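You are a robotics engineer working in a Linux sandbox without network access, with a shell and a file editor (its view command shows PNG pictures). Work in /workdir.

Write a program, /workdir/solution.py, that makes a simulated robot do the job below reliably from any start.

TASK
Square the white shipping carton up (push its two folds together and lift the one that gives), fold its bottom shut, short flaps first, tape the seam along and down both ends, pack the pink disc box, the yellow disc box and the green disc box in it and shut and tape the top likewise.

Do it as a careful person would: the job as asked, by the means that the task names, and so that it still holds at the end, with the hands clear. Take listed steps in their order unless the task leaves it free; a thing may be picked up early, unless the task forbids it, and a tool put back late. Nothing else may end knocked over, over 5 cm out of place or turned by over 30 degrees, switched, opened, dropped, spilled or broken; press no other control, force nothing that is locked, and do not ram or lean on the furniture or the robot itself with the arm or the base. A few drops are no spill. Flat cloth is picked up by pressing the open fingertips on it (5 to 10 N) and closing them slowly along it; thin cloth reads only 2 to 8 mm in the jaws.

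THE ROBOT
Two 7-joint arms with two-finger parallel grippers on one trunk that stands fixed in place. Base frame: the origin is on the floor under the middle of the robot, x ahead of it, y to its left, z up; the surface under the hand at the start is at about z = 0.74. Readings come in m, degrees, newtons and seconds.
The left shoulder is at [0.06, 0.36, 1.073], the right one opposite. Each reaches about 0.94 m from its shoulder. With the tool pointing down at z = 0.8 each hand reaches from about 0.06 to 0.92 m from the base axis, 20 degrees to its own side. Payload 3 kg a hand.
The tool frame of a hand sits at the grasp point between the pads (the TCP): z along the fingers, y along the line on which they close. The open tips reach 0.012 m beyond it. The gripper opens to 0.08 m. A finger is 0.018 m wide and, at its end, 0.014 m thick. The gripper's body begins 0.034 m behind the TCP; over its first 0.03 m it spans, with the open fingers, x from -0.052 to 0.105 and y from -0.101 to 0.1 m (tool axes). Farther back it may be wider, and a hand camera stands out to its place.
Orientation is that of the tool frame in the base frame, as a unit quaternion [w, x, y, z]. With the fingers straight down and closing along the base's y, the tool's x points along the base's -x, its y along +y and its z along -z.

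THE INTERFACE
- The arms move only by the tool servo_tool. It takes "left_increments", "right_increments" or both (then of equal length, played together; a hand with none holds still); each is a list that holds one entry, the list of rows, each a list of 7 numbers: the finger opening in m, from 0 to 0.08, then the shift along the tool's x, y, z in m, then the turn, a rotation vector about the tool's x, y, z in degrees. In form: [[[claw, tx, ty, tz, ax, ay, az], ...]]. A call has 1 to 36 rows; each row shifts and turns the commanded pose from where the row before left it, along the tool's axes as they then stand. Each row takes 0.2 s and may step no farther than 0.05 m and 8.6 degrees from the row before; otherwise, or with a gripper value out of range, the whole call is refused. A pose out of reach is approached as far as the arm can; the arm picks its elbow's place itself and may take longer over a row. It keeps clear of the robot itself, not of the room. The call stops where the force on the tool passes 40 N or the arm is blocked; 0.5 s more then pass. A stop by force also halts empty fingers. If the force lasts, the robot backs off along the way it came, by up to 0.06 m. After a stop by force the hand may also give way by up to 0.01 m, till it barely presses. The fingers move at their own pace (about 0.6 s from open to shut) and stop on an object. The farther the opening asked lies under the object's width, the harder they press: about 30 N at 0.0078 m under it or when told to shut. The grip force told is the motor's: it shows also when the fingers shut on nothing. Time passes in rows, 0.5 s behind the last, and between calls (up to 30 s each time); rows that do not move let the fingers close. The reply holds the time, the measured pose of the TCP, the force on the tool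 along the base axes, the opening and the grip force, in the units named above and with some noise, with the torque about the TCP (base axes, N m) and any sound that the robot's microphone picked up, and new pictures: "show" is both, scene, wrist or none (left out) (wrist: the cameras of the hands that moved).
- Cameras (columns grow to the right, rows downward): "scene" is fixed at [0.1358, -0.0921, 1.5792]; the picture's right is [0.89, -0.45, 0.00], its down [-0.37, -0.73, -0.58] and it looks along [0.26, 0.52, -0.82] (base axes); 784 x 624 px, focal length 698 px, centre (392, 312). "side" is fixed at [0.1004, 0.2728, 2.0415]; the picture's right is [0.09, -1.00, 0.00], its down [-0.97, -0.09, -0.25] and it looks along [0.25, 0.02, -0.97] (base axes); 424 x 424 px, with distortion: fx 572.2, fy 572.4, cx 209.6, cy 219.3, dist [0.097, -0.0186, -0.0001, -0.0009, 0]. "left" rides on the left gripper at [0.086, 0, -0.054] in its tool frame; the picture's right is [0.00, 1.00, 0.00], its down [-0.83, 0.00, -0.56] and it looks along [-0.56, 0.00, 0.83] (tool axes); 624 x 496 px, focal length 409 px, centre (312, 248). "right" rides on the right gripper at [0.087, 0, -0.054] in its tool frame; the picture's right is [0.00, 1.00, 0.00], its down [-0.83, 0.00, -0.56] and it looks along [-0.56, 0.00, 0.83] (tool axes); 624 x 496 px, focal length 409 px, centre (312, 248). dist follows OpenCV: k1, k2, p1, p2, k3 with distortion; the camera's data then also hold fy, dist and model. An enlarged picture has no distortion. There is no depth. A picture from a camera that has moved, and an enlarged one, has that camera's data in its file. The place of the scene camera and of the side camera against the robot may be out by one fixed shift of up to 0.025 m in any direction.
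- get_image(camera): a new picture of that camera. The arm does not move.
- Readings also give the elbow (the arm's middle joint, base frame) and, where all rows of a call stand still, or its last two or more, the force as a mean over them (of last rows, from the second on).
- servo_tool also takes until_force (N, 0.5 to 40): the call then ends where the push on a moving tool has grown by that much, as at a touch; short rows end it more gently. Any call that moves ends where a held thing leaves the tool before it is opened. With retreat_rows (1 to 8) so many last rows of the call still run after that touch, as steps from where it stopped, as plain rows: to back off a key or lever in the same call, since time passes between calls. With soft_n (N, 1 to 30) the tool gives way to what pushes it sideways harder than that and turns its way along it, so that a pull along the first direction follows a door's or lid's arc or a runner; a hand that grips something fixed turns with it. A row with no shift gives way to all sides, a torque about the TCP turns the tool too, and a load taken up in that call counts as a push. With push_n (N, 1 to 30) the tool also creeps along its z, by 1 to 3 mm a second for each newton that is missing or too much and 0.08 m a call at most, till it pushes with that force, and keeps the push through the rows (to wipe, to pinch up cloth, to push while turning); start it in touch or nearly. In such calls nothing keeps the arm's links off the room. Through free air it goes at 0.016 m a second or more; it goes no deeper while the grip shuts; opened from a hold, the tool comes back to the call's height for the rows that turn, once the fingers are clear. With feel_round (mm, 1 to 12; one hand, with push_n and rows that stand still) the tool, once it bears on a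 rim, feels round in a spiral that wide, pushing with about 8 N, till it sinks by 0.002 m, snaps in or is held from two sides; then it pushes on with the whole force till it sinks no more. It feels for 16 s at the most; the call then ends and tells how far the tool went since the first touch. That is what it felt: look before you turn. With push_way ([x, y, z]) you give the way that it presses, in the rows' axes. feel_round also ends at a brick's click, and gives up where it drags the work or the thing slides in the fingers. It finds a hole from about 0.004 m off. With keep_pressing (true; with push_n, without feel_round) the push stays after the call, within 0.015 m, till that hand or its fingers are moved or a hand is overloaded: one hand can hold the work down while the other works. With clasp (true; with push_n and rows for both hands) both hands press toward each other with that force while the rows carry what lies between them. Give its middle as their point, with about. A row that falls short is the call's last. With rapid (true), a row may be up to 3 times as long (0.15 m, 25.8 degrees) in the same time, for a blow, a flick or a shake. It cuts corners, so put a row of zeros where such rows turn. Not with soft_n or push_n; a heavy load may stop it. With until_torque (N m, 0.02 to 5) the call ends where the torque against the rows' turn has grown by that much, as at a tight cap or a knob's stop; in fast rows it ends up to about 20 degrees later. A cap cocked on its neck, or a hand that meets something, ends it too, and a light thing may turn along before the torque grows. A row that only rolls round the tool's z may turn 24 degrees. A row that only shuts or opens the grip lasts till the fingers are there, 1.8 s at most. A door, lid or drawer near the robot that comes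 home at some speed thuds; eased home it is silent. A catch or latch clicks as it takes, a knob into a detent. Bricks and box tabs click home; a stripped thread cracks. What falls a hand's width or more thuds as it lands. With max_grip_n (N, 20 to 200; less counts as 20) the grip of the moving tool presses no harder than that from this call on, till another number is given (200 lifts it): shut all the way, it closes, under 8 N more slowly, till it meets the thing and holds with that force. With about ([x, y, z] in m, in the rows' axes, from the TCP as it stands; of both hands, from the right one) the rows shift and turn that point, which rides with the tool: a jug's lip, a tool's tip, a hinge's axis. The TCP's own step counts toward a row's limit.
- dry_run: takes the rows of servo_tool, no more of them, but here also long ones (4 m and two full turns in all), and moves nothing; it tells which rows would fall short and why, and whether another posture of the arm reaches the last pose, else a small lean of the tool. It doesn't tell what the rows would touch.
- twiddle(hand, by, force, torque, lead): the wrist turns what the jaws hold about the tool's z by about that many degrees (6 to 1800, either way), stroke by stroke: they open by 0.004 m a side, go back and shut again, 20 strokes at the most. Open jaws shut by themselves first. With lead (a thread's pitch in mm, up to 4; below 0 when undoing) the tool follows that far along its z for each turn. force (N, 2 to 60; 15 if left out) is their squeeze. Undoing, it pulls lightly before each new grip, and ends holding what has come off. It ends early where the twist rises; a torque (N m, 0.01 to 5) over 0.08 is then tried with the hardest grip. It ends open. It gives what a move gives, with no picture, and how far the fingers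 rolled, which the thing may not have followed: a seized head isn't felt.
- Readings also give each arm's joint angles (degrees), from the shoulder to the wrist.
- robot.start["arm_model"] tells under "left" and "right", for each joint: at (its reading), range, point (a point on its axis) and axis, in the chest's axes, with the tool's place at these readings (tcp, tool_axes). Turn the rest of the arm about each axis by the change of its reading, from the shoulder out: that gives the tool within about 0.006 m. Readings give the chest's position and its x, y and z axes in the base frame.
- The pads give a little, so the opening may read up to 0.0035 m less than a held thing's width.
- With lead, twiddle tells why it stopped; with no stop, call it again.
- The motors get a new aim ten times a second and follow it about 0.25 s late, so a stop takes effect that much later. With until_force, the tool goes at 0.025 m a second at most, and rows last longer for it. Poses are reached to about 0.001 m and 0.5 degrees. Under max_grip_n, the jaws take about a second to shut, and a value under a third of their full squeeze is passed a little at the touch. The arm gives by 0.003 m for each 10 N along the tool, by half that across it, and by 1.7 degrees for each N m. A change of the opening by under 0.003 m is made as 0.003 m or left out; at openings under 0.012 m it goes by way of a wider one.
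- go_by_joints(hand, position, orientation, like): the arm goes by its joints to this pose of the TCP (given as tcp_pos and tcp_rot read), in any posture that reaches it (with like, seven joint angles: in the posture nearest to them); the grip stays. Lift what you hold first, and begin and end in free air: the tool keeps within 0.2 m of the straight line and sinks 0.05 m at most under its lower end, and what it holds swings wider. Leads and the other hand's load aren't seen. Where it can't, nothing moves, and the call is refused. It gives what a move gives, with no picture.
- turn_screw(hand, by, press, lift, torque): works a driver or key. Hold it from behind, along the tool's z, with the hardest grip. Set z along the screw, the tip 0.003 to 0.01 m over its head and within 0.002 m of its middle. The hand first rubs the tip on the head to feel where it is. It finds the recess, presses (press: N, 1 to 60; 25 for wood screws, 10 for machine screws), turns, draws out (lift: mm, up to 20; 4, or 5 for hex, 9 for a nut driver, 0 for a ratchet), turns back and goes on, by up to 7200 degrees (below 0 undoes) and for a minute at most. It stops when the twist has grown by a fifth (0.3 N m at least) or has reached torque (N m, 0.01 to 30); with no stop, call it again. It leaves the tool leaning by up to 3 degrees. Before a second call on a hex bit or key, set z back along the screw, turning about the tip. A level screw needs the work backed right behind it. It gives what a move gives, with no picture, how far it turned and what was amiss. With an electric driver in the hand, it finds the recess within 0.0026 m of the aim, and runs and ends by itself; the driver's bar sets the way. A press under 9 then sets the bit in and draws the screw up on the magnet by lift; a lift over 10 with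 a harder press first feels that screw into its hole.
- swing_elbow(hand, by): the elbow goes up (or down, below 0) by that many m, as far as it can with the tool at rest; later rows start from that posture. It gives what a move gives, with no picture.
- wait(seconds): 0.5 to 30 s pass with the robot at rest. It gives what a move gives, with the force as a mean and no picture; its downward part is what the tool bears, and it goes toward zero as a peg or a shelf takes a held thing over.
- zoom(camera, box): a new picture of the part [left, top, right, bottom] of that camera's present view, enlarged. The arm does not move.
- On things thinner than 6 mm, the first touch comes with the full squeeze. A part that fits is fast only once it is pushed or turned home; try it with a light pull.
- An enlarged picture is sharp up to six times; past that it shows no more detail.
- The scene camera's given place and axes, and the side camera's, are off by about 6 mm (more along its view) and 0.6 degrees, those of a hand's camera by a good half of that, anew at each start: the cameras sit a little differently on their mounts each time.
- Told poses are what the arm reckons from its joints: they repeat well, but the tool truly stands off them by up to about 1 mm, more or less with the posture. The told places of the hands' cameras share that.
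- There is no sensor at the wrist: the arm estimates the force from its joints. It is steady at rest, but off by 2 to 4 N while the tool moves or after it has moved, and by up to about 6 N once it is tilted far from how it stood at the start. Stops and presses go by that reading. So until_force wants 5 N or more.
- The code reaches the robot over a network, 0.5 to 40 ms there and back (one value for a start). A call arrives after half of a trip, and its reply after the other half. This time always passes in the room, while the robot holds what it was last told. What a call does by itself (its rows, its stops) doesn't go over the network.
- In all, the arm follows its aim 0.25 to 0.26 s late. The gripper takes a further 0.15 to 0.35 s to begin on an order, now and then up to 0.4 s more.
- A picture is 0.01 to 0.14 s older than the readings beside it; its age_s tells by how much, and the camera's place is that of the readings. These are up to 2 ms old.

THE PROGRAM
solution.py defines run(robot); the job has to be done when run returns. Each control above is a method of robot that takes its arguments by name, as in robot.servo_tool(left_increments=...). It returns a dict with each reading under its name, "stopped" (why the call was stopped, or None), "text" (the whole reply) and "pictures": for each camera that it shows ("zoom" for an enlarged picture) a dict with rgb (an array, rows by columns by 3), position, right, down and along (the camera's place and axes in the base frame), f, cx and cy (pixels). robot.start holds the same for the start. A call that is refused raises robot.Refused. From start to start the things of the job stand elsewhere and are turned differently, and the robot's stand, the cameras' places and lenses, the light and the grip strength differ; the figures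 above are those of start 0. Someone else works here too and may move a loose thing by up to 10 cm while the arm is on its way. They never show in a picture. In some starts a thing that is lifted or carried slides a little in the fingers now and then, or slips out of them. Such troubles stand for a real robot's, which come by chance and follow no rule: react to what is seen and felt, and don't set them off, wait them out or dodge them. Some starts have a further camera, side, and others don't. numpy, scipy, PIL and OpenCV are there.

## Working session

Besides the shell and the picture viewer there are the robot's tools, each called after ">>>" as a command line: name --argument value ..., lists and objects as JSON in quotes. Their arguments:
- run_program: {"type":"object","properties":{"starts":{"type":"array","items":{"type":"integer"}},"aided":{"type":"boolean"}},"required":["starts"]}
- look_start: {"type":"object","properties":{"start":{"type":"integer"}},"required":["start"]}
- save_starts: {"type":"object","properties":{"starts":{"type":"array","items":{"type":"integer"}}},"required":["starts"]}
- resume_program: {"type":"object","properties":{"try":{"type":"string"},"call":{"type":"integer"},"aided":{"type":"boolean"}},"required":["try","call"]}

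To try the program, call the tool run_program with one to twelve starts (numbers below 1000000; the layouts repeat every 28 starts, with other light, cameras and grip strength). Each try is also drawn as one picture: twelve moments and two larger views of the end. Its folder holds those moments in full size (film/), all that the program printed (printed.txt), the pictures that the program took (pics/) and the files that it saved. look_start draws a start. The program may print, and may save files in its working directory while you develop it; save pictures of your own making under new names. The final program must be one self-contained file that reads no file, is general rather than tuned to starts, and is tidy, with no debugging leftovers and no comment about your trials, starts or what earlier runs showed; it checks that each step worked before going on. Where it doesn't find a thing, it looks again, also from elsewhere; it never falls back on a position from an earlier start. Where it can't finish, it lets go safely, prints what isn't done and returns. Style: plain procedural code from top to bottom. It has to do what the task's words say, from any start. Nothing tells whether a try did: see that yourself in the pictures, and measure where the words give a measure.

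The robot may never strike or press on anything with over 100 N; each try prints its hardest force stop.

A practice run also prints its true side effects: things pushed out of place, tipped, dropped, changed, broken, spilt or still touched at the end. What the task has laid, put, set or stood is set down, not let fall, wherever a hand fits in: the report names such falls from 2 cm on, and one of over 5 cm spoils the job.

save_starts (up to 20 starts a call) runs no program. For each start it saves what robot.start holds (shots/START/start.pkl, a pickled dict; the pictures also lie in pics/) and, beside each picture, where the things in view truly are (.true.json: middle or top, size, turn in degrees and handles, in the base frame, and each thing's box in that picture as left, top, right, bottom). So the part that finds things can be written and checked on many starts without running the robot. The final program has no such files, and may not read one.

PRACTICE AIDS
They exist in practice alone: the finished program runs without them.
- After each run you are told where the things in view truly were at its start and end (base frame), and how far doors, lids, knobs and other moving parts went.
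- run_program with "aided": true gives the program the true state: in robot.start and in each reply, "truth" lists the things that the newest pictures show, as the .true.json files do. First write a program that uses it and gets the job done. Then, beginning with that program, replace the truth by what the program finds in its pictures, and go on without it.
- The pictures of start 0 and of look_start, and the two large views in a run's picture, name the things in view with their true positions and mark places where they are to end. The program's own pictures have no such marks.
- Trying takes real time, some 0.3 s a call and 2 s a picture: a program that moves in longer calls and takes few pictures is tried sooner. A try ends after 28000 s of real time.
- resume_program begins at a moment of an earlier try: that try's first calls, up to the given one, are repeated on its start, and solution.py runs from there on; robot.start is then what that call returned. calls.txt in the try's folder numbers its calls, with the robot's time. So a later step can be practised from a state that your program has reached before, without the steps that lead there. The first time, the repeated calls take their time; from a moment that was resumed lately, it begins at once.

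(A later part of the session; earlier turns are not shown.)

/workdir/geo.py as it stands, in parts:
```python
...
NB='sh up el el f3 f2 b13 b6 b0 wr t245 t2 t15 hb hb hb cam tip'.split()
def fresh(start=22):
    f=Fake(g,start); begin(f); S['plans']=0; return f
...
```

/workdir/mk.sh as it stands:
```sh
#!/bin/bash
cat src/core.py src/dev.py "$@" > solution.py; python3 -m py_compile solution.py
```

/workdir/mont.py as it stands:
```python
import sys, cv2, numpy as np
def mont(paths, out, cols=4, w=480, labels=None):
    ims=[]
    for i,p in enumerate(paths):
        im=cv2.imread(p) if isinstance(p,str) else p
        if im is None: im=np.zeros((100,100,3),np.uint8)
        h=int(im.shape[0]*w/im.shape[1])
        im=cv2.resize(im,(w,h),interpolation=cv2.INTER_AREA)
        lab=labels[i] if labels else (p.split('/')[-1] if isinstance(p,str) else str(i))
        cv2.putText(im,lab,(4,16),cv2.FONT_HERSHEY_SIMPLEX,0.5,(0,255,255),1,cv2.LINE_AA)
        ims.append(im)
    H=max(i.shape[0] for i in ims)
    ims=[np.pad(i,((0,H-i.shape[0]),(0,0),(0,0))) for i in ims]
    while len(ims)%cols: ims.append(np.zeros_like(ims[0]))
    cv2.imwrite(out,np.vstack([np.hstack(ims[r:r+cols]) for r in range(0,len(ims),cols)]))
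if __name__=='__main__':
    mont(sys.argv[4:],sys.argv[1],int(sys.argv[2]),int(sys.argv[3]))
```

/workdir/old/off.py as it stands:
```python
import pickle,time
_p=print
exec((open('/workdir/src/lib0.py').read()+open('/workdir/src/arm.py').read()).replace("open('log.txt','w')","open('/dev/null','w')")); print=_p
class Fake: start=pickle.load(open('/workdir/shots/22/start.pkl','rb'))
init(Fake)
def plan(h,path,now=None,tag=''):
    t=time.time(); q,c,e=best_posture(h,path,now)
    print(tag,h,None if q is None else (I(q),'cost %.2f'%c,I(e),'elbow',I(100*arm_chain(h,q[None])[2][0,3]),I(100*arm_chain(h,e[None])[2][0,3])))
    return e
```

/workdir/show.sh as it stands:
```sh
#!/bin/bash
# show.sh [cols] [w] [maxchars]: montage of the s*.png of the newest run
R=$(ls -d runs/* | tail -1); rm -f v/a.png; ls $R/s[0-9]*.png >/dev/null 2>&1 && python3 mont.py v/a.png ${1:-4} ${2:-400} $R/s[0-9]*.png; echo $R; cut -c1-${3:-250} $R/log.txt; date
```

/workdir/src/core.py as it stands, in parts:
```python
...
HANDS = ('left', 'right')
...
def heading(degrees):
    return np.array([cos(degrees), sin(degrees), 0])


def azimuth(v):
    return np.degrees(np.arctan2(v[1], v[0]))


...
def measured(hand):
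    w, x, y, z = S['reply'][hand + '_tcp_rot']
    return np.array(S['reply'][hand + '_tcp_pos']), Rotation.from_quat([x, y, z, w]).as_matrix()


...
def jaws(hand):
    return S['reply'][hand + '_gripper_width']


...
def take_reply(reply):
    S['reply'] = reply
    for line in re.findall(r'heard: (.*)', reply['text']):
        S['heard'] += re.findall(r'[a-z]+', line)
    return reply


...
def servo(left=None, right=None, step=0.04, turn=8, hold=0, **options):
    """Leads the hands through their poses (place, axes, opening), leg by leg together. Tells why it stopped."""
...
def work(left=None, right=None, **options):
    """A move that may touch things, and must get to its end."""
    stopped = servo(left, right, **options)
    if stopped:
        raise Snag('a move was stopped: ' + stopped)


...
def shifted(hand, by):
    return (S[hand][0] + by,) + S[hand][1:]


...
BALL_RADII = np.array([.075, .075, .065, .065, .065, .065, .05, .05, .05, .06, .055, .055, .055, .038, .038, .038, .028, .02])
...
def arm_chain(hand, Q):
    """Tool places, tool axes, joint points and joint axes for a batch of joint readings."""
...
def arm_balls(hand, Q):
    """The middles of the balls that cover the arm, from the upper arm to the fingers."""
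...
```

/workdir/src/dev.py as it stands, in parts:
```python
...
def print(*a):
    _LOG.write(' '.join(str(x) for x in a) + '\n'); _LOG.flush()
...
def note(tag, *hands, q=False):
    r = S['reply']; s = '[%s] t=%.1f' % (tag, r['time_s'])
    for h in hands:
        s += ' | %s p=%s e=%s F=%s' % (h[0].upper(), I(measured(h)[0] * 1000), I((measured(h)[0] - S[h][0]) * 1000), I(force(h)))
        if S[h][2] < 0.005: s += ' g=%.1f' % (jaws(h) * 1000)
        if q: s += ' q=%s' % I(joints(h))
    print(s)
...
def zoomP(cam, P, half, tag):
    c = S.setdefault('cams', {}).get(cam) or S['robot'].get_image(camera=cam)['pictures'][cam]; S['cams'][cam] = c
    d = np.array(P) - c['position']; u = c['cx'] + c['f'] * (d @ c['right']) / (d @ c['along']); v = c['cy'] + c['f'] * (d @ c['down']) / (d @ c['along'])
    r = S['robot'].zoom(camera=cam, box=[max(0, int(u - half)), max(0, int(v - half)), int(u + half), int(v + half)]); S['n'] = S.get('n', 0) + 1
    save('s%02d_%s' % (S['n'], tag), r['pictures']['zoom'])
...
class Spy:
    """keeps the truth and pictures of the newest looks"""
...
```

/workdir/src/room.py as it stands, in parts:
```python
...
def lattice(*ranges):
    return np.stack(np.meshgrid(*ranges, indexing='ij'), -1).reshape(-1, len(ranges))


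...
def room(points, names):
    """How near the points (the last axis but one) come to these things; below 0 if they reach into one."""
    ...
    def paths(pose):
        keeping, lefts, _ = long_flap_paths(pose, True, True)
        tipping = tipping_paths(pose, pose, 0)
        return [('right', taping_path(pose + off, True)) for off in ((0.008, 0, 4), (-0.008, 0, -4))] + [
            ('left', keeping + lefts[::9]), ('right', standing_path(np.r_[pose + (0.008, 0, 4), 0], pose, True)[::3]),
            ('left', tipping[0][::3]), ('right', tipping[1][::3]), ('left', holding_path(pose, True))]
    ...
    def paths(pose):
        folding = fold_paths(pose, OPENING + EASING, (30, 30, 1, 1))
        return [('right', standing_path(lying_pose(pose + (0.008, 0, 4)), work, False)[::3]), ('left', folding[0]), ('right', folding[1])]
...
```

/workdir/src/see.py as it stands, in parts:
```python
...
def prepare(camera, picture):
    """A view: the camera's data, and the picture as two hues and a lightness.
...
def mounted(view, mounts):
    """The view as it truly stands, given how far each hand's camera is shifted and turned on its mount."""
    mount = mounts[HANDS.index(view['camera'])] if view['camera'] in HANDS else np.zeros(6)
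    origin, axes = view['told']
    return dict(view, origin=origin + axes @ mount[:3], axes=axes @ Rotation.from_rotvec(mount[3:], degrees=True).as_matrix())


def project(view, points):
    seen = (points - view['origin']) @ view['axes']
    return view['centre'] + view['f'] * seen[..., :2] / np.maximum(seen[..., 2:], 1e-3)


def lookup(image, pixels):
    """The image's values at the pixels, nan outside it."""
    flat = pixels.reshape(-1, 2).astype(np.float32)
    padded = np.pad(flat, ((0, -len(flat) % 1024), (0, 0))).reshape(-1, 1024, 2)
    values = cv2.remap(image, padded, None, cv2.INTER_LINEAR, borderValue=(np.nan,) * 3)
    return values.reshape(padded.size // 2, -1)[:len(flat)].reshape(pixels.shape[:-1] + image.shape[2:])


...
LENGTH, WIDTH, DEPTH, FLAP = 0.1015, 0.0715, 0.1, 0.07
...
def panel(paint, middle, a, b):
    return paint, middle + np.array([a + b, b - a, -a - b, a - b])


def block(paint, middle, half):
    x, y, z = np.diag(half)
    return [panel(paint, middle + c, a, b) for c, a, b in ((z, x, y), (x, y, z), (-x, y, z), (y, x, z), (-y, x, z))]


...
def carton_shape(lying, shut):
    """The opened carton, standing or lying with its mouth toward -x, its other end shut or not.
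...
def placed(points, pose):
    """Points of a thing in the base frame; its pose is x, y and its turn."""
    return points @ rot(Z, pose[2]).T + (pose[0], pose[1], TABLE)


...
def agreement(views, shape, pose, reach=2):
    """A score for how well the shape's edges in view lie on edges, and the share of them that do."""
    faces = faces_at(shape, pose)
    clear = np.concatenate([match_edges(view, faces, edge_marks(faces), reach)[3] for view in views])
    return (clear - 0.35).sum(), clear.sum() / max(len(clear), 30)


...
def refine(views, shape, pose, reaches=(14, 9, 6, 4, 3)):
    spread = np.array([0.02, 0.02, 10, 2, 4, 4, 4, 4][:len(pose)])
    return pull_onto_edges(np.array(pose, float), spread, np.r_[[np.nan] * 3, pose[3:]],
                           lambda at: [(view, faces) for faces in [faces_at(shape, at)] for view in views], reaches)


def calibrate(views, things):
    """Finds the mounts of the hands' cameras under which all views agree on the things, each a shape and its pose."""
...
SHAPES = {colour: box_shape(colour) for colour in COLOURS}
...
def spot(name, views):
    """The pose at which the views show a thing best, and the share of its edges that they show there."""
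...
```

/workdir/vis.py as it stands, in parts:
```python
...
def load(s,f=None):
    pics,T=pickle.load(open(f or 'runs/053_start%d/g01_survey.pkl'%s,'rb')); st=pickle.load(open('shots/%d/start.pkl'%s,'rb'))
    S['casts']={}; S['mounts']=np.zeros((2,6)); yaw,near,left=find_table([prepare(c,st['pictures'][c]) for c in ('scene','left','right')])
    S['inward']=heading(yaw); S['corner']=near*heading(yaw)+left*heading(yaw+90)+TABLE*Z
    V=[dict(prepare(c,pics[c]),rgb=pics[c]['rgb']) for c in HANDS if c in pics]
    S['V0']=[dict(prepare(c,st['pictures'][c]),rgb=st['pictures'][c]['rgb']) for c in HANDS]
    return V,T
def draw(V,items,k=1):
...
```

```bash
cd /workdir; ./show.sh 3 424 | tail -n +12
```

```text
   route left ['584,237,82', '477,133,82', '477,133,39', '469,129,-4']
  again flat 586,236,82 q0.64 
  see flat 474,127,13 q0.67 err -2,-2,0
   route left ['474,127,13', '472,128,13', '472,128,4', '469,129,-4']
  again flat 476,122,13 q0.61 
  see flat 469,129,-4 q0.65 
== 2 square the carton up t=80 call=33 g=5 cpu=30
  again flat 472,128,-4 q0.62 
  see cart 474,177,-4,17,-3,1,2,2 q0.64 err -2,-2,0
  flaps cart 474,177,-4,17,-4,1,2,2 q0.64 err -2,-2,0
     truth  lw=73 | C 481,250,838 yaw -94 tilt 73
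== 3 stand it bottom up t=166 call=51 g=7 cpu=32
  again cart 474,176,-4,17,-1,-2,4,1 q0.60 err -2,-3,0
[stood] t=189.2 | R p=561,37,964 e=0,0,2 F=0,-1,6 g=2.5
  see cart 496,99,8,3,1,-2,-1,0 q0.51 err 1,-3,1
  flaps cart 495,99,7,2,0,-2,-2,0 q0.50 err 0,-3,0
     truth  rw=88 | C 489,173,860 yaw -173 tilt 90
== 4 fold the short bottom flaps t=199 call=68 g=9 cpu=33
  again cart 495,100,6,1,-2,0,-1,2 q0.46 err 0,-2,-1
[shorts] t=214.5 | L p=546,117,913 e=1,2,1 F=0,-2,3 g=0.0 | R p=445,83,913 e=-1,0,2 F=-5,2,5 g=0.0
  see cart 496,99,11,-2,65,64,-2,-1 q0.56 err -1,-2,0
  flaps cart 496,99,11,-2,65,64,-2,-1 q0.56 err -1,-2,0
     truth  rbf=65 lbf=64 rw=92 | C 480,171,860 yaw -169 tilt 90
== 5 fold the long bottom flaps t=244 call=82 g=11 cpu=35
  again cart 496,100,11,-2,63,64,-2,-1 q0.54 err -1,-1,0
[A] t=259.6 | L p=490,137,917 e=2,0,1 F=1,-4,3 | R p=501,70,928 e=-1,2,1 F=-2,5,4
[B] t=269.7 | L p=491,132,926 e=2,1,3 F=-1,2,8 | R p=501,69,926 e=-1,0,3 F=-4,1,9
  see cart 494,105,12,-1,76,72,52,53 q0.62 err 0,-1,1
  flaps cart 494,105,12,-1,77,73,52,53 q0.61 err 0,-1,1
     truth  fbf=52 bbf=52 rbf=87 lbf=87 rw=90 | C 479,176,860 yaw -169 tilt 90
== 6 tape the bottom t=300 call=100 g=13 cpu=36
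  see tape 626,-117,23 q0.83 
  again cart 494,101,12,0,74,72,52,53 q0.77 err 1,-5,1
[hold] t=311.8 | L p=421,89,924 e=0,0,4 F=0,0,9
  again tape 626,-115,24 q0.76 err 0,0,1
   -120,-48,-8 F -2,1,-8 g 22.0
   -118,-48,-8 F -1,1,-8 g 22.0
   -117,-48,-8 F 0,2,-7 g 22.0
   -115,-48,-8 F 1,3,-7 g 22.0
     !! t=345.2 heard: rip
   -114,-48,-8 F 2,2,-7 g 22.0 rip
     !! t=348.8 heard: rip
   -107,-3,-8 F 1,3,-6 g 22.0 rip
   -100,10,-8 F 0,3,-5 g 22.0
     !! t=352.6 heard: rip
   -85,10,-10 F -2,2,2 g 22.0 rip
     !! t=354.7 heard: rip
   -60,10,-12 F -1,2,1 g 22.0 rip
     !! t=357.0 heard: rip
   -30,10,-15 F 0,1,2 g 22.0 rip
     !! t=359.3 heard: rip
   0,10,-18 F -1,0,-1 g 22.0 rip
     !! t=372.9 heard: rip, rip
   30,9,-2 F -3,2,1 g 22.0 rip rip
     !! t=378.2 heard: rip, rip
   60,9,14 F -1,3,4 g 22.0 rip rip
     !! t=384.7 heard: rip, rip
   100,10,36 F -2,1,3 g 22.0 rip rip
   122,3,50 F -4,3,-6 g 22.0
   122,-8,56 F -3,1,-6 g 22.0
   120,-8,56 F -3,1,-6 g 22.0
   119,-8,56 F -3,1,-6 g 22.0
   118,-8,56 F -5,0,-7 g 22.0
     !! t=397.4 heard: rip
   116,-8,56 F -6,0,-7 g 22.0 rip
   114,-8,56 F -7,0,-6 g 22.0
   113,-8,56 F -8,1,-6 g 22.0
   111,-8,56 F -8,2,-6 g 22.0
   110,-8,56 F -10,1,-6 g 22.0
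     !! t=405.8 heard: rip, rip
   110,-48,56 F -10,1,-6 g 22.0 rip rip
   111,-48,48 F -8,2,-6 g 22.0
   111,-48,44 F -8,1,-6 g 22.0
     !! t=412.1 heard: snap
   111,-48,40 F -9,0,-6 g 22.0 snap
     !! t=433.5 stopped in row 7 (right hand): the force on the tool changed by as much as was asked; the commanded pose now lies on the row's lin
[down] t=433.5 | R p=602,-146,770 e=0,0,0 F=-2,1,-3 g=22.0
  see cart 495,105,12,0,90,90,88,71 q0.51 err 0,-2,0
  flaps cart 495,105,13,0,90,90,86,70 q0.51 err 0,-2,1
     truth  fbf=90 bbf=90 rbf=90 lbf=90 rw=90 ftf=2 | C 480,177,860 yaw -168 tilt 90
== 7 lay the carton down t=443 call=163 g=17 cpu=38
  again cart 497,106,13,0,90,90,87,66 q0.31 err 2,-1,1
  see cart 495,105,12,0,90,90,84,69 q0.51 err 0,-2,0
[tipped 0.0065] t=481.3 | L p=558,167,884 e=1,6,1 F=-1,14,4 | R p=573,46,884 e=2,-6,2 F=1,-10,3
  see cart 512,100,8,0,-2,3,3,1 q0.59 err -1,-1,2
  flaps cart 512,100,8,0,-2,3,2,0 q0.59 err -1,-1,2
     truth  rw=90 rbf=90 fbf=90 bbf=90 | C 504,172,843 yaw -84 tilt 90
== 8 stand it upright t=493 call=189 g=20 cpu=41
  again cart 511,102,8,0,-2,5,2,2 q0.59 err -2,1,2
[stood] t=514.1 | R p=581,37,895 e=0,0,2 F=-2,0,6 g=2.5
  see cart 512,100,7,0,1,1,1,0 q0.61 err 0,-1,0
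  flaps cart 513,100,7,0,1,1,1,0 q0.61 err 1,-1,0
     truth  lw=90 | C 503,172,791 yaw 7 tilt 90
== 9 spread the long top flaps t=524 call=206 g=22 cpu=42
  again cart 512,101,7,2,4,2,1,0 q0.65 err 0,0,0
  see cart 512,100,7,0,2,0,-60,-58 q0.78 err 0,-2,0
  flaps cart 512,100,7,0,2,0,-60,-58 q0.78 err 0,-2,0
     truth  ftf=-60 btf=-58 lw=90 | C 503,173,791 yaw 7 tilt 90
== 10 pack the pink box t=548 call=219 g=24 cpu=43
  see pink 682,446,50 q0.71 err -3,0,0
  again pink 685,447,50 q0.69 err 0,1,0
  again pink 683,446,50 q0.76 err -2,0,0
  again cart 512,100,7,0,2,-1,-58,-58 q0.76 err 0,-2,0
[in] t=576.4 | L p=545,132,827 e=1,0,2 F=0,-2,1 g=30.6
  see cart 512,100,7,0,2,0,-60,-58 q0.74 err 0,-2,0
  flaps cart 512,100,7,0,2,0,-60,-58 q0.74 err 0,-2,0
     truth  btf=-58 ftf=-60 lw=90 | C 503,173,791 yaw 7 tilt 90
== 11 pack the yellow box t=588 call=242 g=29 cpu=44
  see yell 572,427,50 q0.65 err -3,-1,0
  again yell 575,430,50 q0.77 err 0,2,0
  again yell 573,429,50 q0.80 err -2,1,0
  again cart 512,101,7,0,2,-1,-58,-58 q0.65 err 0,-1,0
[in] t=616.0 | L p=552,79,827 e=1,1,2 F=-1,0,-1 g=30.6
  see cart 512,101,7,0,3,0,-59,-58 q0.69 err 0,-1,0
  flaps cart 512,101,7,0,3,0,-59,-58 q0.69 err 0,-1,0
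     truth  ftf=-60 btf=-58 lw=90 | C 503,173,791 yaw 7 tilt 90
== 12 pack the green box t=628 call=265 g=34 cpu=46
  see gree 472,494,193 q0.78 err -3,-7,-1
  again gree 476,504,194 q0.75 err 1,3,0
  see gree 472,496,13 q0.77 err -3,-5,-1
     !! t=644.8 stopped in row 3 (left hand): the force on the tool passed its limit at 40 N (the readings are from after the stop); the commanded
SNAG pack the green box a move was stopped: stopped in row 3 (left hand): the force on the tool passed its limit at 40 N (the readings are from after the stop); the commanded pose is now the measured one
   <snag> ftf=-60 | C 503,173,791 yaw 7 tilt 90
[snag] t=644.8 | L p=484,499,1064 e=0,0,0 F=-1,-2,0 q=-11,-17,-7,138,-2,58,-183 | R p=363,-178,1280 e=-1,0,1 F=-2,0,1 q=56,-43,-18,126,-9,86,-20
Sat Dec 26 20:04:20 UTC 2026
```

```bash
cd /workdir; R=runs/057_start6; tail -9 $R/calls.txt | cut -c1-260; python3 - <<'E'
import pickle,numpy as np
S=pickle.load(open('/workdir/runs/057_start6/state12.pkl','rb')); print(S['wall'],S['corner'],S['mounts'].round(4))
E
ls $R/pics | tail -5; python3 mont.py v/a.png 2 620 $R/s01_snag.png $(ls $R/pics/*left.png | tail -2) $(ls $R/pics/*right.png | tail -1)
```

```text
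269 635.1 s go_by_joints
270 636.3 s servo_tool
271 636.3 s get_image
272 639.9 s servo_tool
273 639.9 s get_image
274 639.9 s get_image
275 643.9 s servo_tool
276 644.8 s servo_tool
277 644.8 s get_image
(array([-0.01745241,  0.9998477 ,  0.        ]), np.float64(0.6131377051312101)) [0.37064995 0.60769899 0.74      ] [[-0.0023  0.0008 -0.0054  0.2583  0.1098 -0.2042]
 [ 0.0008 -0.0023  0.0021  0.132   0.2055  0.163 ]]
310_left.png
311_right.json
311_right.png
314_scene.json
314_scene.png
```

View /workdir/v/a.png

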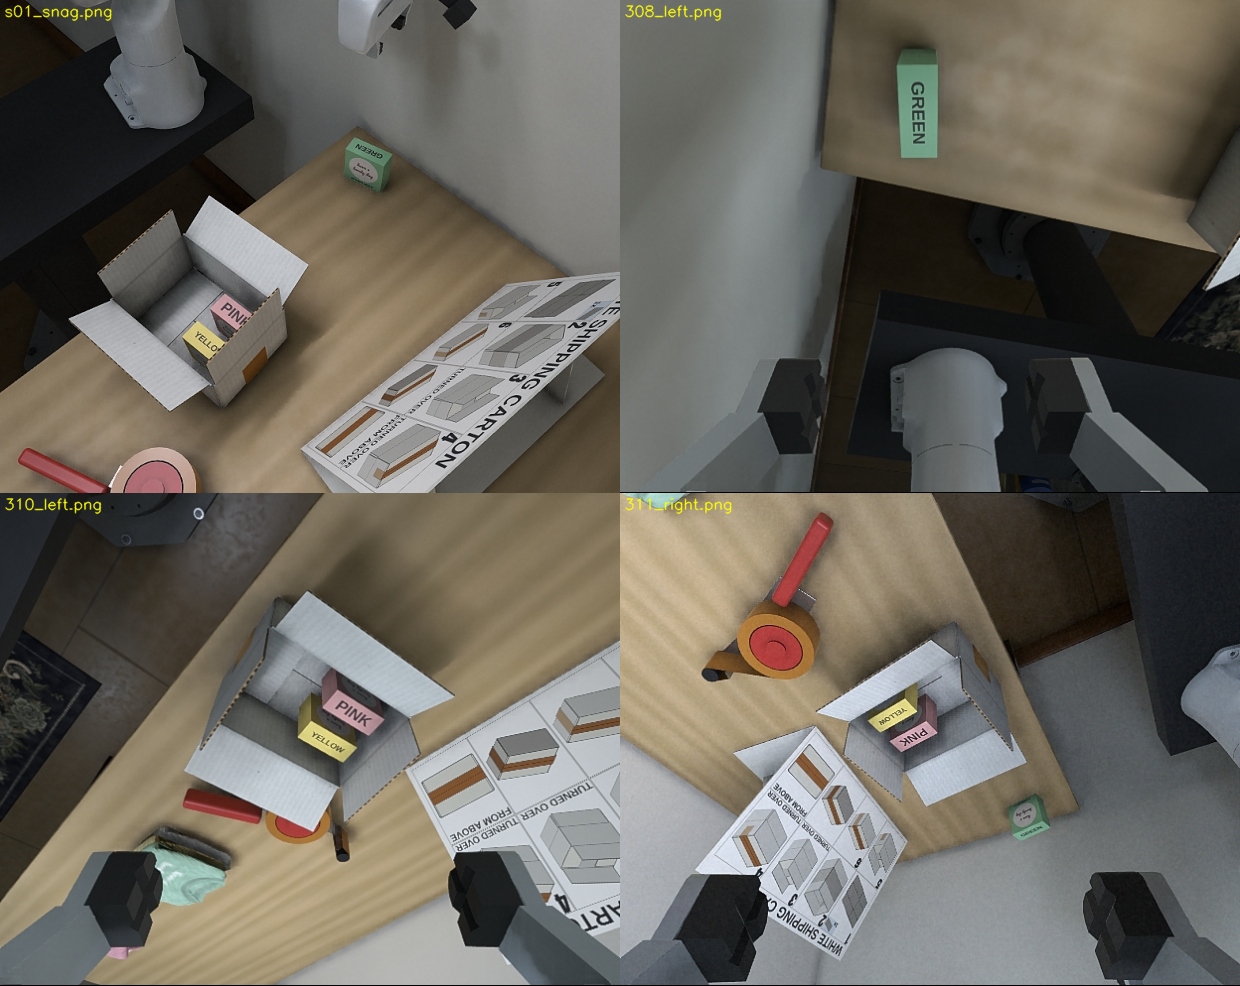

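```bash
cd /workdir; cat geo.py | head -30; cat > t9.py <<'E'
from geo import *
fresh(6)
np.set_printoptions(precision=3,suppress=True,linewidth=200)
q=np.array([[-11,-17,-7,138,-2,58,-183.]])
b=arm_balls('left',q)[0]; n=np.array([-0.01745241,0.9998477,0])
print(0.6131-b@n-BALL_RADII); print(b[:,2]); p,R=arm_chain('left',q)[:2]; print(p,R[0])
E
sed -i 's/^def fresh/def fresh/' geo.py; python3 t9.py; grep -h "" runs/057_start6/pics/308_left.json | head -c 600
```

```text
import numpy as np, itertools
from off import load
g,_=load(quiet=True); globals().update({k:v for k,v in g.items() if k not in ('print',)})
def box(x,y,z,R=np.eye(3),t=np.zeros(3),name=''):
    lo,hi=np.array([x,y,z]).T; return (t+R@((lo+hi)/2),R,(hi-lo)/2,name)
def hand(pose,fingers=True):
    p,R,o=pose
    b=[((-.021,.021),(-.102,.102),(-.064,-.034),'body'),((-.03,.03),(-.1,.1),(-.1,-.064),'body2'),((-.052,-.02),(-.022,.022),(-.08,-.045),'block'),
       ((.075,.111),(-.019,.019),(-.085,-.05),'cam'),((.03,.09),(-.008,.008),(-.115,-.075),'stalk'),((-.045,.045),(-.045,.045),(-.29,-.1),'link')]
    if fingers: b+=[((-.009,.009),(o/2,o/2+.014),(-.034,.012),'f1'),((-.009,.009),(-o/2-.014,-o/2),(-.034,.012),'f2')]
    return [box(x,y,z,R,p,n) for x,y,z,n in b]
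U=np.array([v for v in itertools.product(np.linspace(-1,1,11),repeat=3) if sum(abs(np.array(v))==1)>=2])
def pts(b): return b[0]+(U*b[2])@b[1].T
def sd(P,b):
    q=np.abs((P-b[0])@b[1])-b[2]; return np.linalg.norm(np.maximum(q,0),axis=1)+np.minimum(q.max(1),0)
def sat(a,b):
    ax=np.vstack([a[1].T,b[1].T,np.cross(a[1].T[:,None],b[1].T[None]).reshape(-1,3)]); n=np.linalg.norm(ax,axis=1); ax=ax[n>1e-6]/n[n>1e-6,None]
    return (np.abs(ax@(a[0]-b[0]))-np.abs(ax@a[1])@a[2]-np.abs(ax@b[1])@b[2]).max()
def gap(A,B): return min((round(sat(a,b)*1000,1),a[3],b[3]) for a in A for b in B)
def flap(rim,inward,half,width,angle,drop=0,name='flap'):
    d=sin(angle)*inward+cos(angle)*Z; side=np.cross(Z,inward); R=np.column_stack([d,side,np.cross(d,side)])
    return box((0,.07),(-width,width),(-.0015,.0015),R,rim-half*inward-drop*Z,name)
def walls(rim,ahead,h=0.1):
    R=np.column_stack([ahead,np.cross(Z,ahead),Z])
    return [box((-.103,.103),(s*.0715-.0015,s*.0715+.0015),(-h,0),R,rim,'long') for s in (1,-1)]+[box((s*.1015-.0015,s*.1015+.0015),(-.073,.073),(-h,-.0035),R,rim,'short') for s in (1,-1)]
from off import Fake
NB='sh up el el f3 f2 b13 b6 b0 wr t245 t2 t15 hb hb hb cam tip'.split()
def fresh(start=22):
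    f=Fake(g,start); begin(f); S['plans']=0; return f
def why(hand,track,other=None):
[0.187 0.195 0.134 0.229 0.148 0.125 0.206 0.19  0.176 0.084 0.065 0.066 0.066 0.016 0.083 0.149 0.072 0.101]
[1.224 1.375 1.397 1.401 1.426 1.375 1.339 1.303 1.272 1.271 1.311 1.266 1.216 1.136 1.136 1.136 1.135 1.071]
[[0.487 0.501 1.066]] [[ 0.972  0.236  0.017]
 [ 0.236 -0.972 -0.001]
 [ 0.016  0.005 -1.   ]]
{"position": [0.5689, 0.5164, 1.1483], "right": [0.2353, -0.9719, 0.0069], "down": [-0.8064, -0.1913, 0.5595], "along": [-0.5424, -0.1372, -0.8288], "f": 408.6, "cx": 312.0, "cy": 248.0, "age_s": 0.078}
```

```bash
cd /workdir; cat > src/x2.py <<'E'
def run(robot):
    S.update(pickle.load(open('/workdir/runs/057_start6/state12.pkl', 'rb'))); S['robot'] = Spy(robot); take_reply(robot.start)
    for h in HANDS: S[h] = measured(h) + (min(jaws(h), .08),)
    print(S['arms']['left']['range']); note('hover','left',q=True); print(S['left'][1].round(3))
    for k in range(8):
        st=servo(left=shifted('left',-0.015*Z),step=0.005,until_force=8,hold=2); note('down','left',q=True); print(S['reply']['left_torque'])
        if st: break
    zoomP('scene',measured('left')[0]+0.05*Z,70,'z')
    work(left=shifted('left',-0.03*Y))
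    for z in (0,-0.1):
        work(left=shifted('left',z*Z))
        servo(left=shifted('left',0.07*Y),step=0.003,until_force=6); note('wall','left'); print(S['reply']['left_torque'])
        work(left=shifted('left',-0.03*Y))
E
./mk.sh src/see.py src/paths.py src/room.py src/find.py src/job.py src/x2.py
```

```text
(no output)
```

>>> resume_program --try "057_start6" --call 275 --aided true

```text
start 6: the program ran to its end; ended at 666 s after 17 calls; force stops 0; side effects: none; picture: runs/058_start6/film.png
truly, at the start (base frame, m): white shipping carton middle [0.515, 0.251, 0.741], turned -8.0 degrees; disc box middle [0.685, 0.446, 0.778], turned -130.0 degrees; white shipping carton inside top [0.509, 0.206, 0.813], turned -8.0 degrees; disc box middle [0.575, 0.428, 0.778], turned -130.0 degrees; disc box middle [0.475, 0.501, 0.778], turned -166.0 degrees; white shipping carton left top flap middle [0.497, 0.336, 0.747], turned to 0.0 degrees (shut 90.0, open 0.0); white shipping carton left wall middle [0.485, 0.255, 0.747], turned to 2.0 degrees (shut 90.0, open 0.0); white shipping carton front top flap middle [0.527, 0.335, 0.742], turned to 0.0 degrees (shut 90.0, open 0.0); white shipping carton left bottom flap middle [0.473, 0.174, 0.747], turned to 0.0 degrees (shut 90.0, open 0.0); white shipping carton front bottom flap middle [0.503, 0.166, 0.741], turned to 0.0 degrees (shut 90.0, open 0.0); red tape gun middle [0.626, -0.115, 0.769], turned 23.0 degrees; white shipping carton back bottom flap middle [0.641, 0.146, 0.75], turned to 0.0 degrees (shut 90.0, open 0.0); white shipping carton right bottom flap middle [0.671, 0.145, 0.744], turned to -0.0 degrees (shut 90.0, open 0.0); white shipping carton back wall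 middle [0.653, 0.231, 0.75], turned to 178.0 degrees (shut 90.0, open 0.0); white shipping carton right wall middle [0.683, 0.226, 0.744], turned to 2.0 degrees (shut 90.0, open 0.0); white shipping carton back top flap middle [0.666, 0.315, 0.75], turned to 0.0 degrees (shut 90.0, open 0.0)
truly, at the end (base frame, m): white shipping carton middle [0.503, 0.173, 0.791], turned 7.0 degrees; disc box middle [0.557, 0.134, 0.784], turned 7.0 degrees; white shipping carton inside top [0.512, 0.101, 0.747], turned 7.0 degrees; disc box middle [0.564, 0.079, 0.784], turned 7.0 degrees; disc box middle [0.475, 0.501, 0.778], turned -166.0 degrees; white shipping carton front top flap middle [0.5, 0.203, 0.859], turned to -59.9 degrees (shut 90.0, open 0.0); white shipping carton front bottom flap middle [0.507, 0.137, 0.742], turned to 90.1 degrees (shut 90.0, open 0.0); white shipping carton right top flap middle [0.612, 0.113, 0.873], turned to 1.0 degrees (shut 90.0, open 0.0); white shipping carton left top flap middle [0.412, 0.089, 0.873], turned to 1.3 degrees (shut 90.0, open 0.0); white shipping carton right wall middle [0.613, 0.113, 0.791], turned to 89.9 degrees (shut 90.0, open 0.0); white shipping carton right bottom flap middle [0.577, 0.109, 0.745], turned to 89.8 degrees (shut 90.0, open 0.0); white shipping carton left wall middle [0.411, 0.089, 0.791], turned to 89.9 degrees (shut 90.0, open 0.0); white shipping carton left bottom flap middle [0.446, 0.094, 0.745], turned to 89.8 degrees (shut 90.0, open 0.0); leaflet middle [0.858, 0.282, 0.873], turned -96.0 degrees; white shipping carton back bottom flap middle [0.516, 0.066, 0.742], turned to 90.0 degrees (shut 90.0, open 0.0); white shipping carton back wall middle [0.52, 0.03, 0.791], turned to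 90.1 degrees (shut 90.0, open 0.0)
truly, parts that move: white shipping carton left top flap turns from 90 (shut) to 0 (open) degrees: 0 at the start, 0 to 1.4 on the way, 1.3 at the end; white shipping carton left wall turns from 90 (shut) to 0 (open) degrees: 2 at the start, 2 to 131.5 on the way, 89.9 at the end; white shipping carton front top flap turns from 90 (shut) to 0 (open) degrees: 0 at the start, -109.9 to 5.7 on the way, -59.9 at the end; white shipping carton left bottom flap turns from 90 (shut) to 0 (open) degrees: 0 at the start, 0 to 107.9 on the way, 89.8 at the end; white shipping carton front bottom flap turns from 90 (shut) to 0 (open) degrees: 0 at the start, -1.5 to 90.3 on the way, 90.1 at the end; white shipping carton back bottom flap turns from 90 (shut) to 0 (open) degrees: 0 at the start, -1.6 to 90.3 on the way, 90 at the end; white shipping carton right bottom flap turns from 90 (shut) to 0 (open) degrees: -0 at the start, -0 to 109.1 on the way, 89.8 at the end; white shipping carton back wall turns from 90 (shut) to 0 (open) degrees: 178 at the start, 48.5 to 178 on the way, 90.1 at the end
```

```bash
cd /workdir; ./show.sh 1 600
```

```text
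runs/058_start6
[[-164.0, 164.0], [-99.0, 99.0], [-164.0, 164.0], [6.0, 174.0], [-164.0, 164.0], [-33.0, 179.0], [-209.0, 119.0]]
[hover] t=643.9 | L p=484,499,1095 e=0,0,0 F=-1,-2,-2 q=-11,-19,-6,135,-2,63,-183
[[ 0.974  0.227  0.006]
 [ 0.227 -0.974  0.001]
 [ 0.006  0.001 -1.   ]]
[down] t=645.4 | L p=484,499,1079 e=-1,0,-1 F=-1,-2,0 q=-11,-18,-6,137,-2,61,-183
[0.21, -0.26, 0.1]
[down] t=646.9 | L p=484,499,1064 e=-1,0,-1 F=-1,-2,0 q=-11,-17,-7,138,-2,58,-183
[0.34, -0.17, 0.11]
[down] t=648.5 | L p=484,499,1049 e=0,0,-1 F=0,-2,-2 q=-11,-16,-7,140,-2,56,-183
[0.31, -0.01, 0.09]
[down] t=650.0 | L p=484,499,1034 e=0,0,-1 F=0,0,-2 q=-11,-15,-7,141,-2,54,-183
[-0.07, 0.01, 0.1]
[down] t=651.5 | L p=484,499,1020 e=-1,0,0 F=-2,-2,-2 q=-11,-14,-7,142,-2,51,-183
[0.23, -0.32, 0.13]
[down] t=653.0 | L p=484,499,1004 e=0,0,-1 F=0,0,0 q=-11,-12,-8,143,-2,49,-183
[0.01, -0.04, 0.15]
[down] t=654.5 | L p=485,499,990 e=0,0,-1 F=-1,-2,0 q=-10,-11,-8,144,-2,46,-183
[0.26, -0.16, 0.16]
[down] t=656.0 | L p=484,499,975 e=0,0,0 F=1,-1,0 q=-10,-9,-8,145,-2,44,-183
[0.03, 0.09, 0.11]
     !! t=660.6 stopped in row 13 (left hand): the force on the tool changed by as much as was asked; the commanded pose now lies on the row's lin
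[wall] t=660.6 | L p=485,499,975 e=0,0,0 F=-1,-1,-1
[0.09, -0.03, 0.2]
     !! t=665.5 stopped in row 13 (left hand): the force on the tool changed by as much as was asked; the commanded pose now lies on the row's lin
[wall] t=665.5 | L p=485,500,875 e=0,0,0 F=-2,-1,-1
[0.0, -0.17, 0.06]
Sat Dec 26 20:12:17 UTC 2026
```

```bash
cd /workdir; cat > t7.py <<'E'
import os; os.environ['OMP_NUM_THREADS']='1'
from vis import *
exec(open('src/paths.py').read()); exec(open('src/room.py').read())
import sys
def table_shape(): return [panel('wood',np.array([0.75,-0.75,0]),0.75*X,0.75*Y)]
out=[]
for s in range(12):
    V,T=load(s); S['at']={}; t=time.time()
    R={n:spot(n,V) for n in SHAPES}
    names=[n for n in R if R[n][1]>0.3]
    P=calibrate(V+S['V0'],[(SHAPES[n],R[n][0]) for n in names]); V=[mounted(v,S['mounts']) for v in V+S['V0']]
    p0=np.r_[S['corner'][:2],azimuth(S['inward'])]; p=refine(V,table_shape,p0,(14,9,6,4,3))
    f=lambda p:'%.0f %.0f %.1f y(.5)=%.0f'%(p[:2]@heading(p[2])[:2]*1e3,p[:2]@heading(p[2]+90)[:2]*1e3,p[2],(p[1]+(.5-p[0])*np.tan(np.radians(p[2])))*1e3)
    print(s,f(p0),'>',f(p),[round(agreement([v],table_shape,p)[1],2) for v in V])
    if s in (6,2): out+=draw(V[:3],[(table_shape,p)])
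cv2.imwrite('v/a.png',cv2.resize(np.vstack([np.hstack(out[:3]),np.hstack(out[3:])]),None,fx=.75,fy=.75,interpolation=cv2.INTER_AREA))
E
python3 t7.py
```

```text
0 225 630 0.0 y(.5)=630 > 218 637 0.0 y(.5)=637 [np.float64(0.94), np.float64(0.86), np.float64(0.88), np.float64(0.0)]
1 407 599 -1.0 y(.5)=590 > 418 588 0.0 y(.5)=589 [np.float64(0.91), np.float64(0.83), np.float64(0.92), np.float64(0.0)]
2 428 537 0.5 y(.5)=542 > 419 537 -0.0 y(.5)=537 [np.float64(0.83), np.float64(0.88), np.float64(0.84), np.float64(0.0)]
3 327 530 1.5 y(.5)=543 > 318 541 0.0 y(.5)=541 [np.float64(0.8), np.float64(0.68), np.float64(0.9), np.float64(0.0)]
4 360 600 0.0 y(.5)=600 > 371 587 0.1 y(.5)=587 [np.float64(0.73), np.float64(0.78), np.float64(0.85), np.float64(0.0)]
5 324 646 -1.0 y(.5)=637 > 319 641 -0.2 y(.5)=639 [np.float64(0.82), np.float64(0.77), np.float64(0.71), np.float64(0.0)]
6 381 601 1.0 y(.5)=610 > 373 584 0.2 y(.5)=585 [np.float64(0.92), np.float64(0.82), np.float64(0.9), np.float64(0.0)]
7 265 585 0.0 y(.5)=585 > 271 589 -0.1 y(.5)=588 [np.float64(0.95), np.float64(0.79), np.float64(0.9), np.float64(0.0)]
8 512 643 -44.5 y(.5)=410 > 517 636 -45.1 y(.5)=399 [np.float64(0.61), np.float64(0.79), np.float64(0.84), np.float64(0.91)]
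9 365 585 0.0 y(.5)=585 > 369 589 -0.1 y(.5)=589 [np.float64(0.91), np.float64(0.81), np.float64(0.9), np.float64(0.95)]
10 420 540 0.0 y(.5)=540 > 420 540 -0.1 y(.5)=539 [np.float64(0.94), np.float64(0.74), np.float64(0.88), np.float64(0.96)]
11 340 520 1.5 y(.5)=533 > 321 539 0.0 y(.5)=539 [np.float64(0.94), np.float64(0.82), np.float64(0.86), np.float64(0.0)]
```

View /workdir/v/a.png

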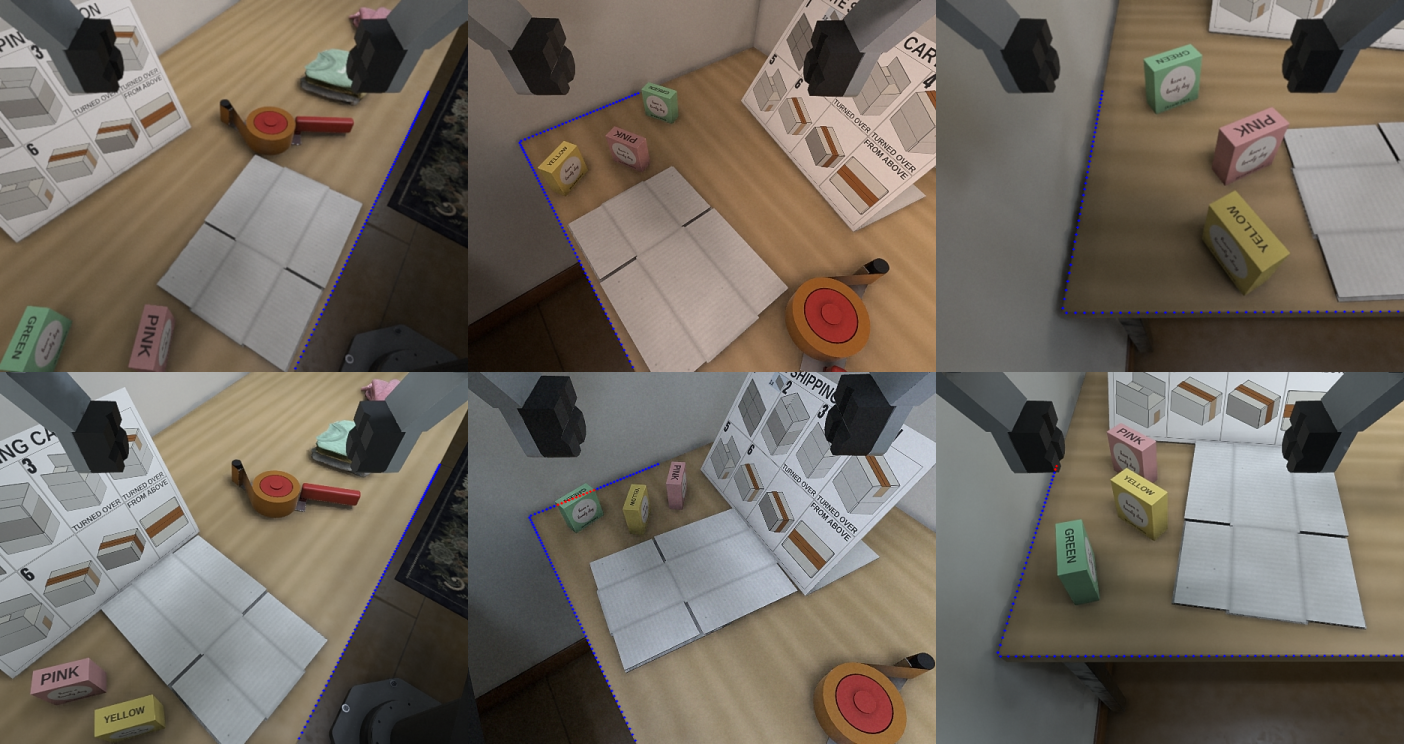

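```bash
cd /workdir; cat > gv.py <<'E'
"""gv.py folder n [n...]: draws the noted poses into the looks of a run -> v/a.png"""
import sys,os; os.environ['OMP_NUM_THREADS']='1'
from vis import *
for f in ('paths','room'): exec(open('src/%s.py'%f).read())
def getg(folder,n):
    pics,T,K=pickle.load(open('runs/%s/g%02d.pkl'%(folder,n),'rb')); S.update(K)
    return [dict(prepare(c,p),rgb=p['rgb']) for c,p in pics.items() if c in HANDS],T
if __name__=='__main__':
    out=[]
    for n in sys.argv[2:]:
        V,T=getg(sys.argv[1],int(n.rstrip('-')))
        if S.get('form'): SHAPES['carton']=carton_shape(*S['form'])
        out+=draw(V,[] if n.endswith('-') else [(SHAPES[k],p) for k,p in S['at'].items() if k in SHAPES])
    if len(out)%2: out.append(out[0]*0)
    cv2.imwrite('v/a.png',np.vstack([np.hstack(out[i:i+2])[100:] for i in range(0,len(out),2)]))
E
python3 gv.py 057_start6 17- 18-
```

```text
(no output)
```

View /workdir/v/a.png

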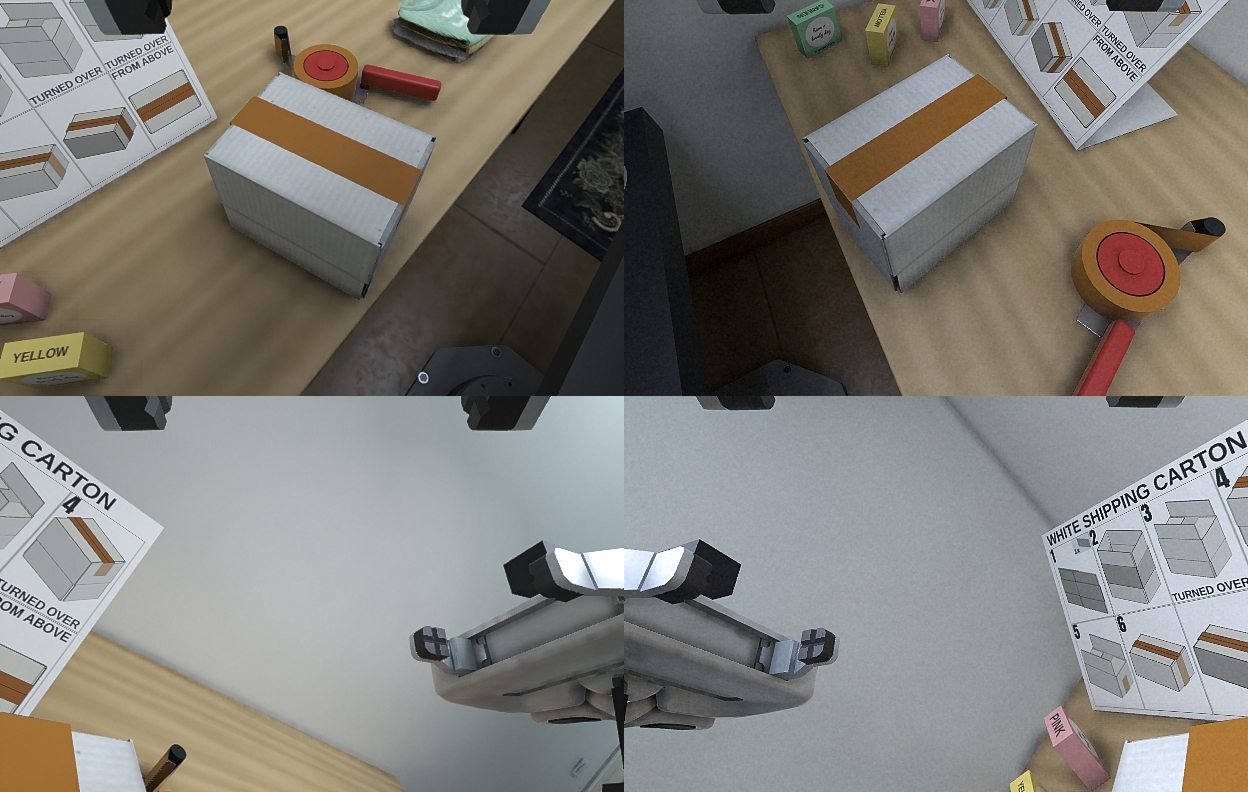

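```bash
cd /workdir; cat > t7.py <<'E'
from gv import *
V,T=getg('057_start6',17); pose=np.array([.495,.107,12])
def sealed(): return block('white',.0855*Z,(LENGTH+.0012,WIDTH+.0012,.0855))
p=refine(V,sealed,pose); print(p,agreement(V,sealed,p))
for v in V:
    for name,P in (('top',lattice(np.linspace(-.09,.09,7),[0],[.171])),('near',lattice([-.103],[0],.171-np.arange(.005,.065,.008))),('across',lattice([0],np.arange(-.03,.031,.005),[.171]))):
        t=lookup(v['tone'],project(v,placed(P,p))); print(v['camera'],name,' '.join('%.2f/%.2f'%(a,b) for a,b,c in t))
E
python3 t7.py
```

```text
[ 0.49583985  0.10559019 12.47069741] (np.float64(110.29655131288916), np.float64(0.5797844819018524))
left top 0.38/0.56 0.37/0.55 0.38/0.57 0.38/0.58 0.38/0.61 0.38/0.62 0.38/0.65
left near 0.34/0.46 0.33/0.41 0.32/0.41 0.30/0.37 0.26/0.30 0.08/0.05 0.07/0.05 0.06/0.03
left across 0.00/-0.02 0.03/-0.00 0.36/0.53 0.38/0.58 0.38/0.58 0.38/0.58 0.38/0.58 0.38/0.58 0.38/0.58 0.38/0.60 0.37/0.58 0.09/0.05 -0.00/-0.03
right top 0.38/0.62 0.38/0.64 0.38/0.65 0.38/0.69 0.39/0.71 0.39/0.68 0.39/0.66
right near 0.25/0.28 0.35/0.48 0.35/0.64 0.35/0.65 0.35/0.66 0.32/0.57 0.32/0.55 0.27/0.34
right across 0.01/-0.01 0.04/0.03 0.40/0.69 0.39/0.68 0.38/0.66 0.38/0.70 0.38/0.69 0.40/0.63 0.39/0.63 0.39/0.63 0.39/0.63 0.08/0.06 -0.00/-0.02
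```

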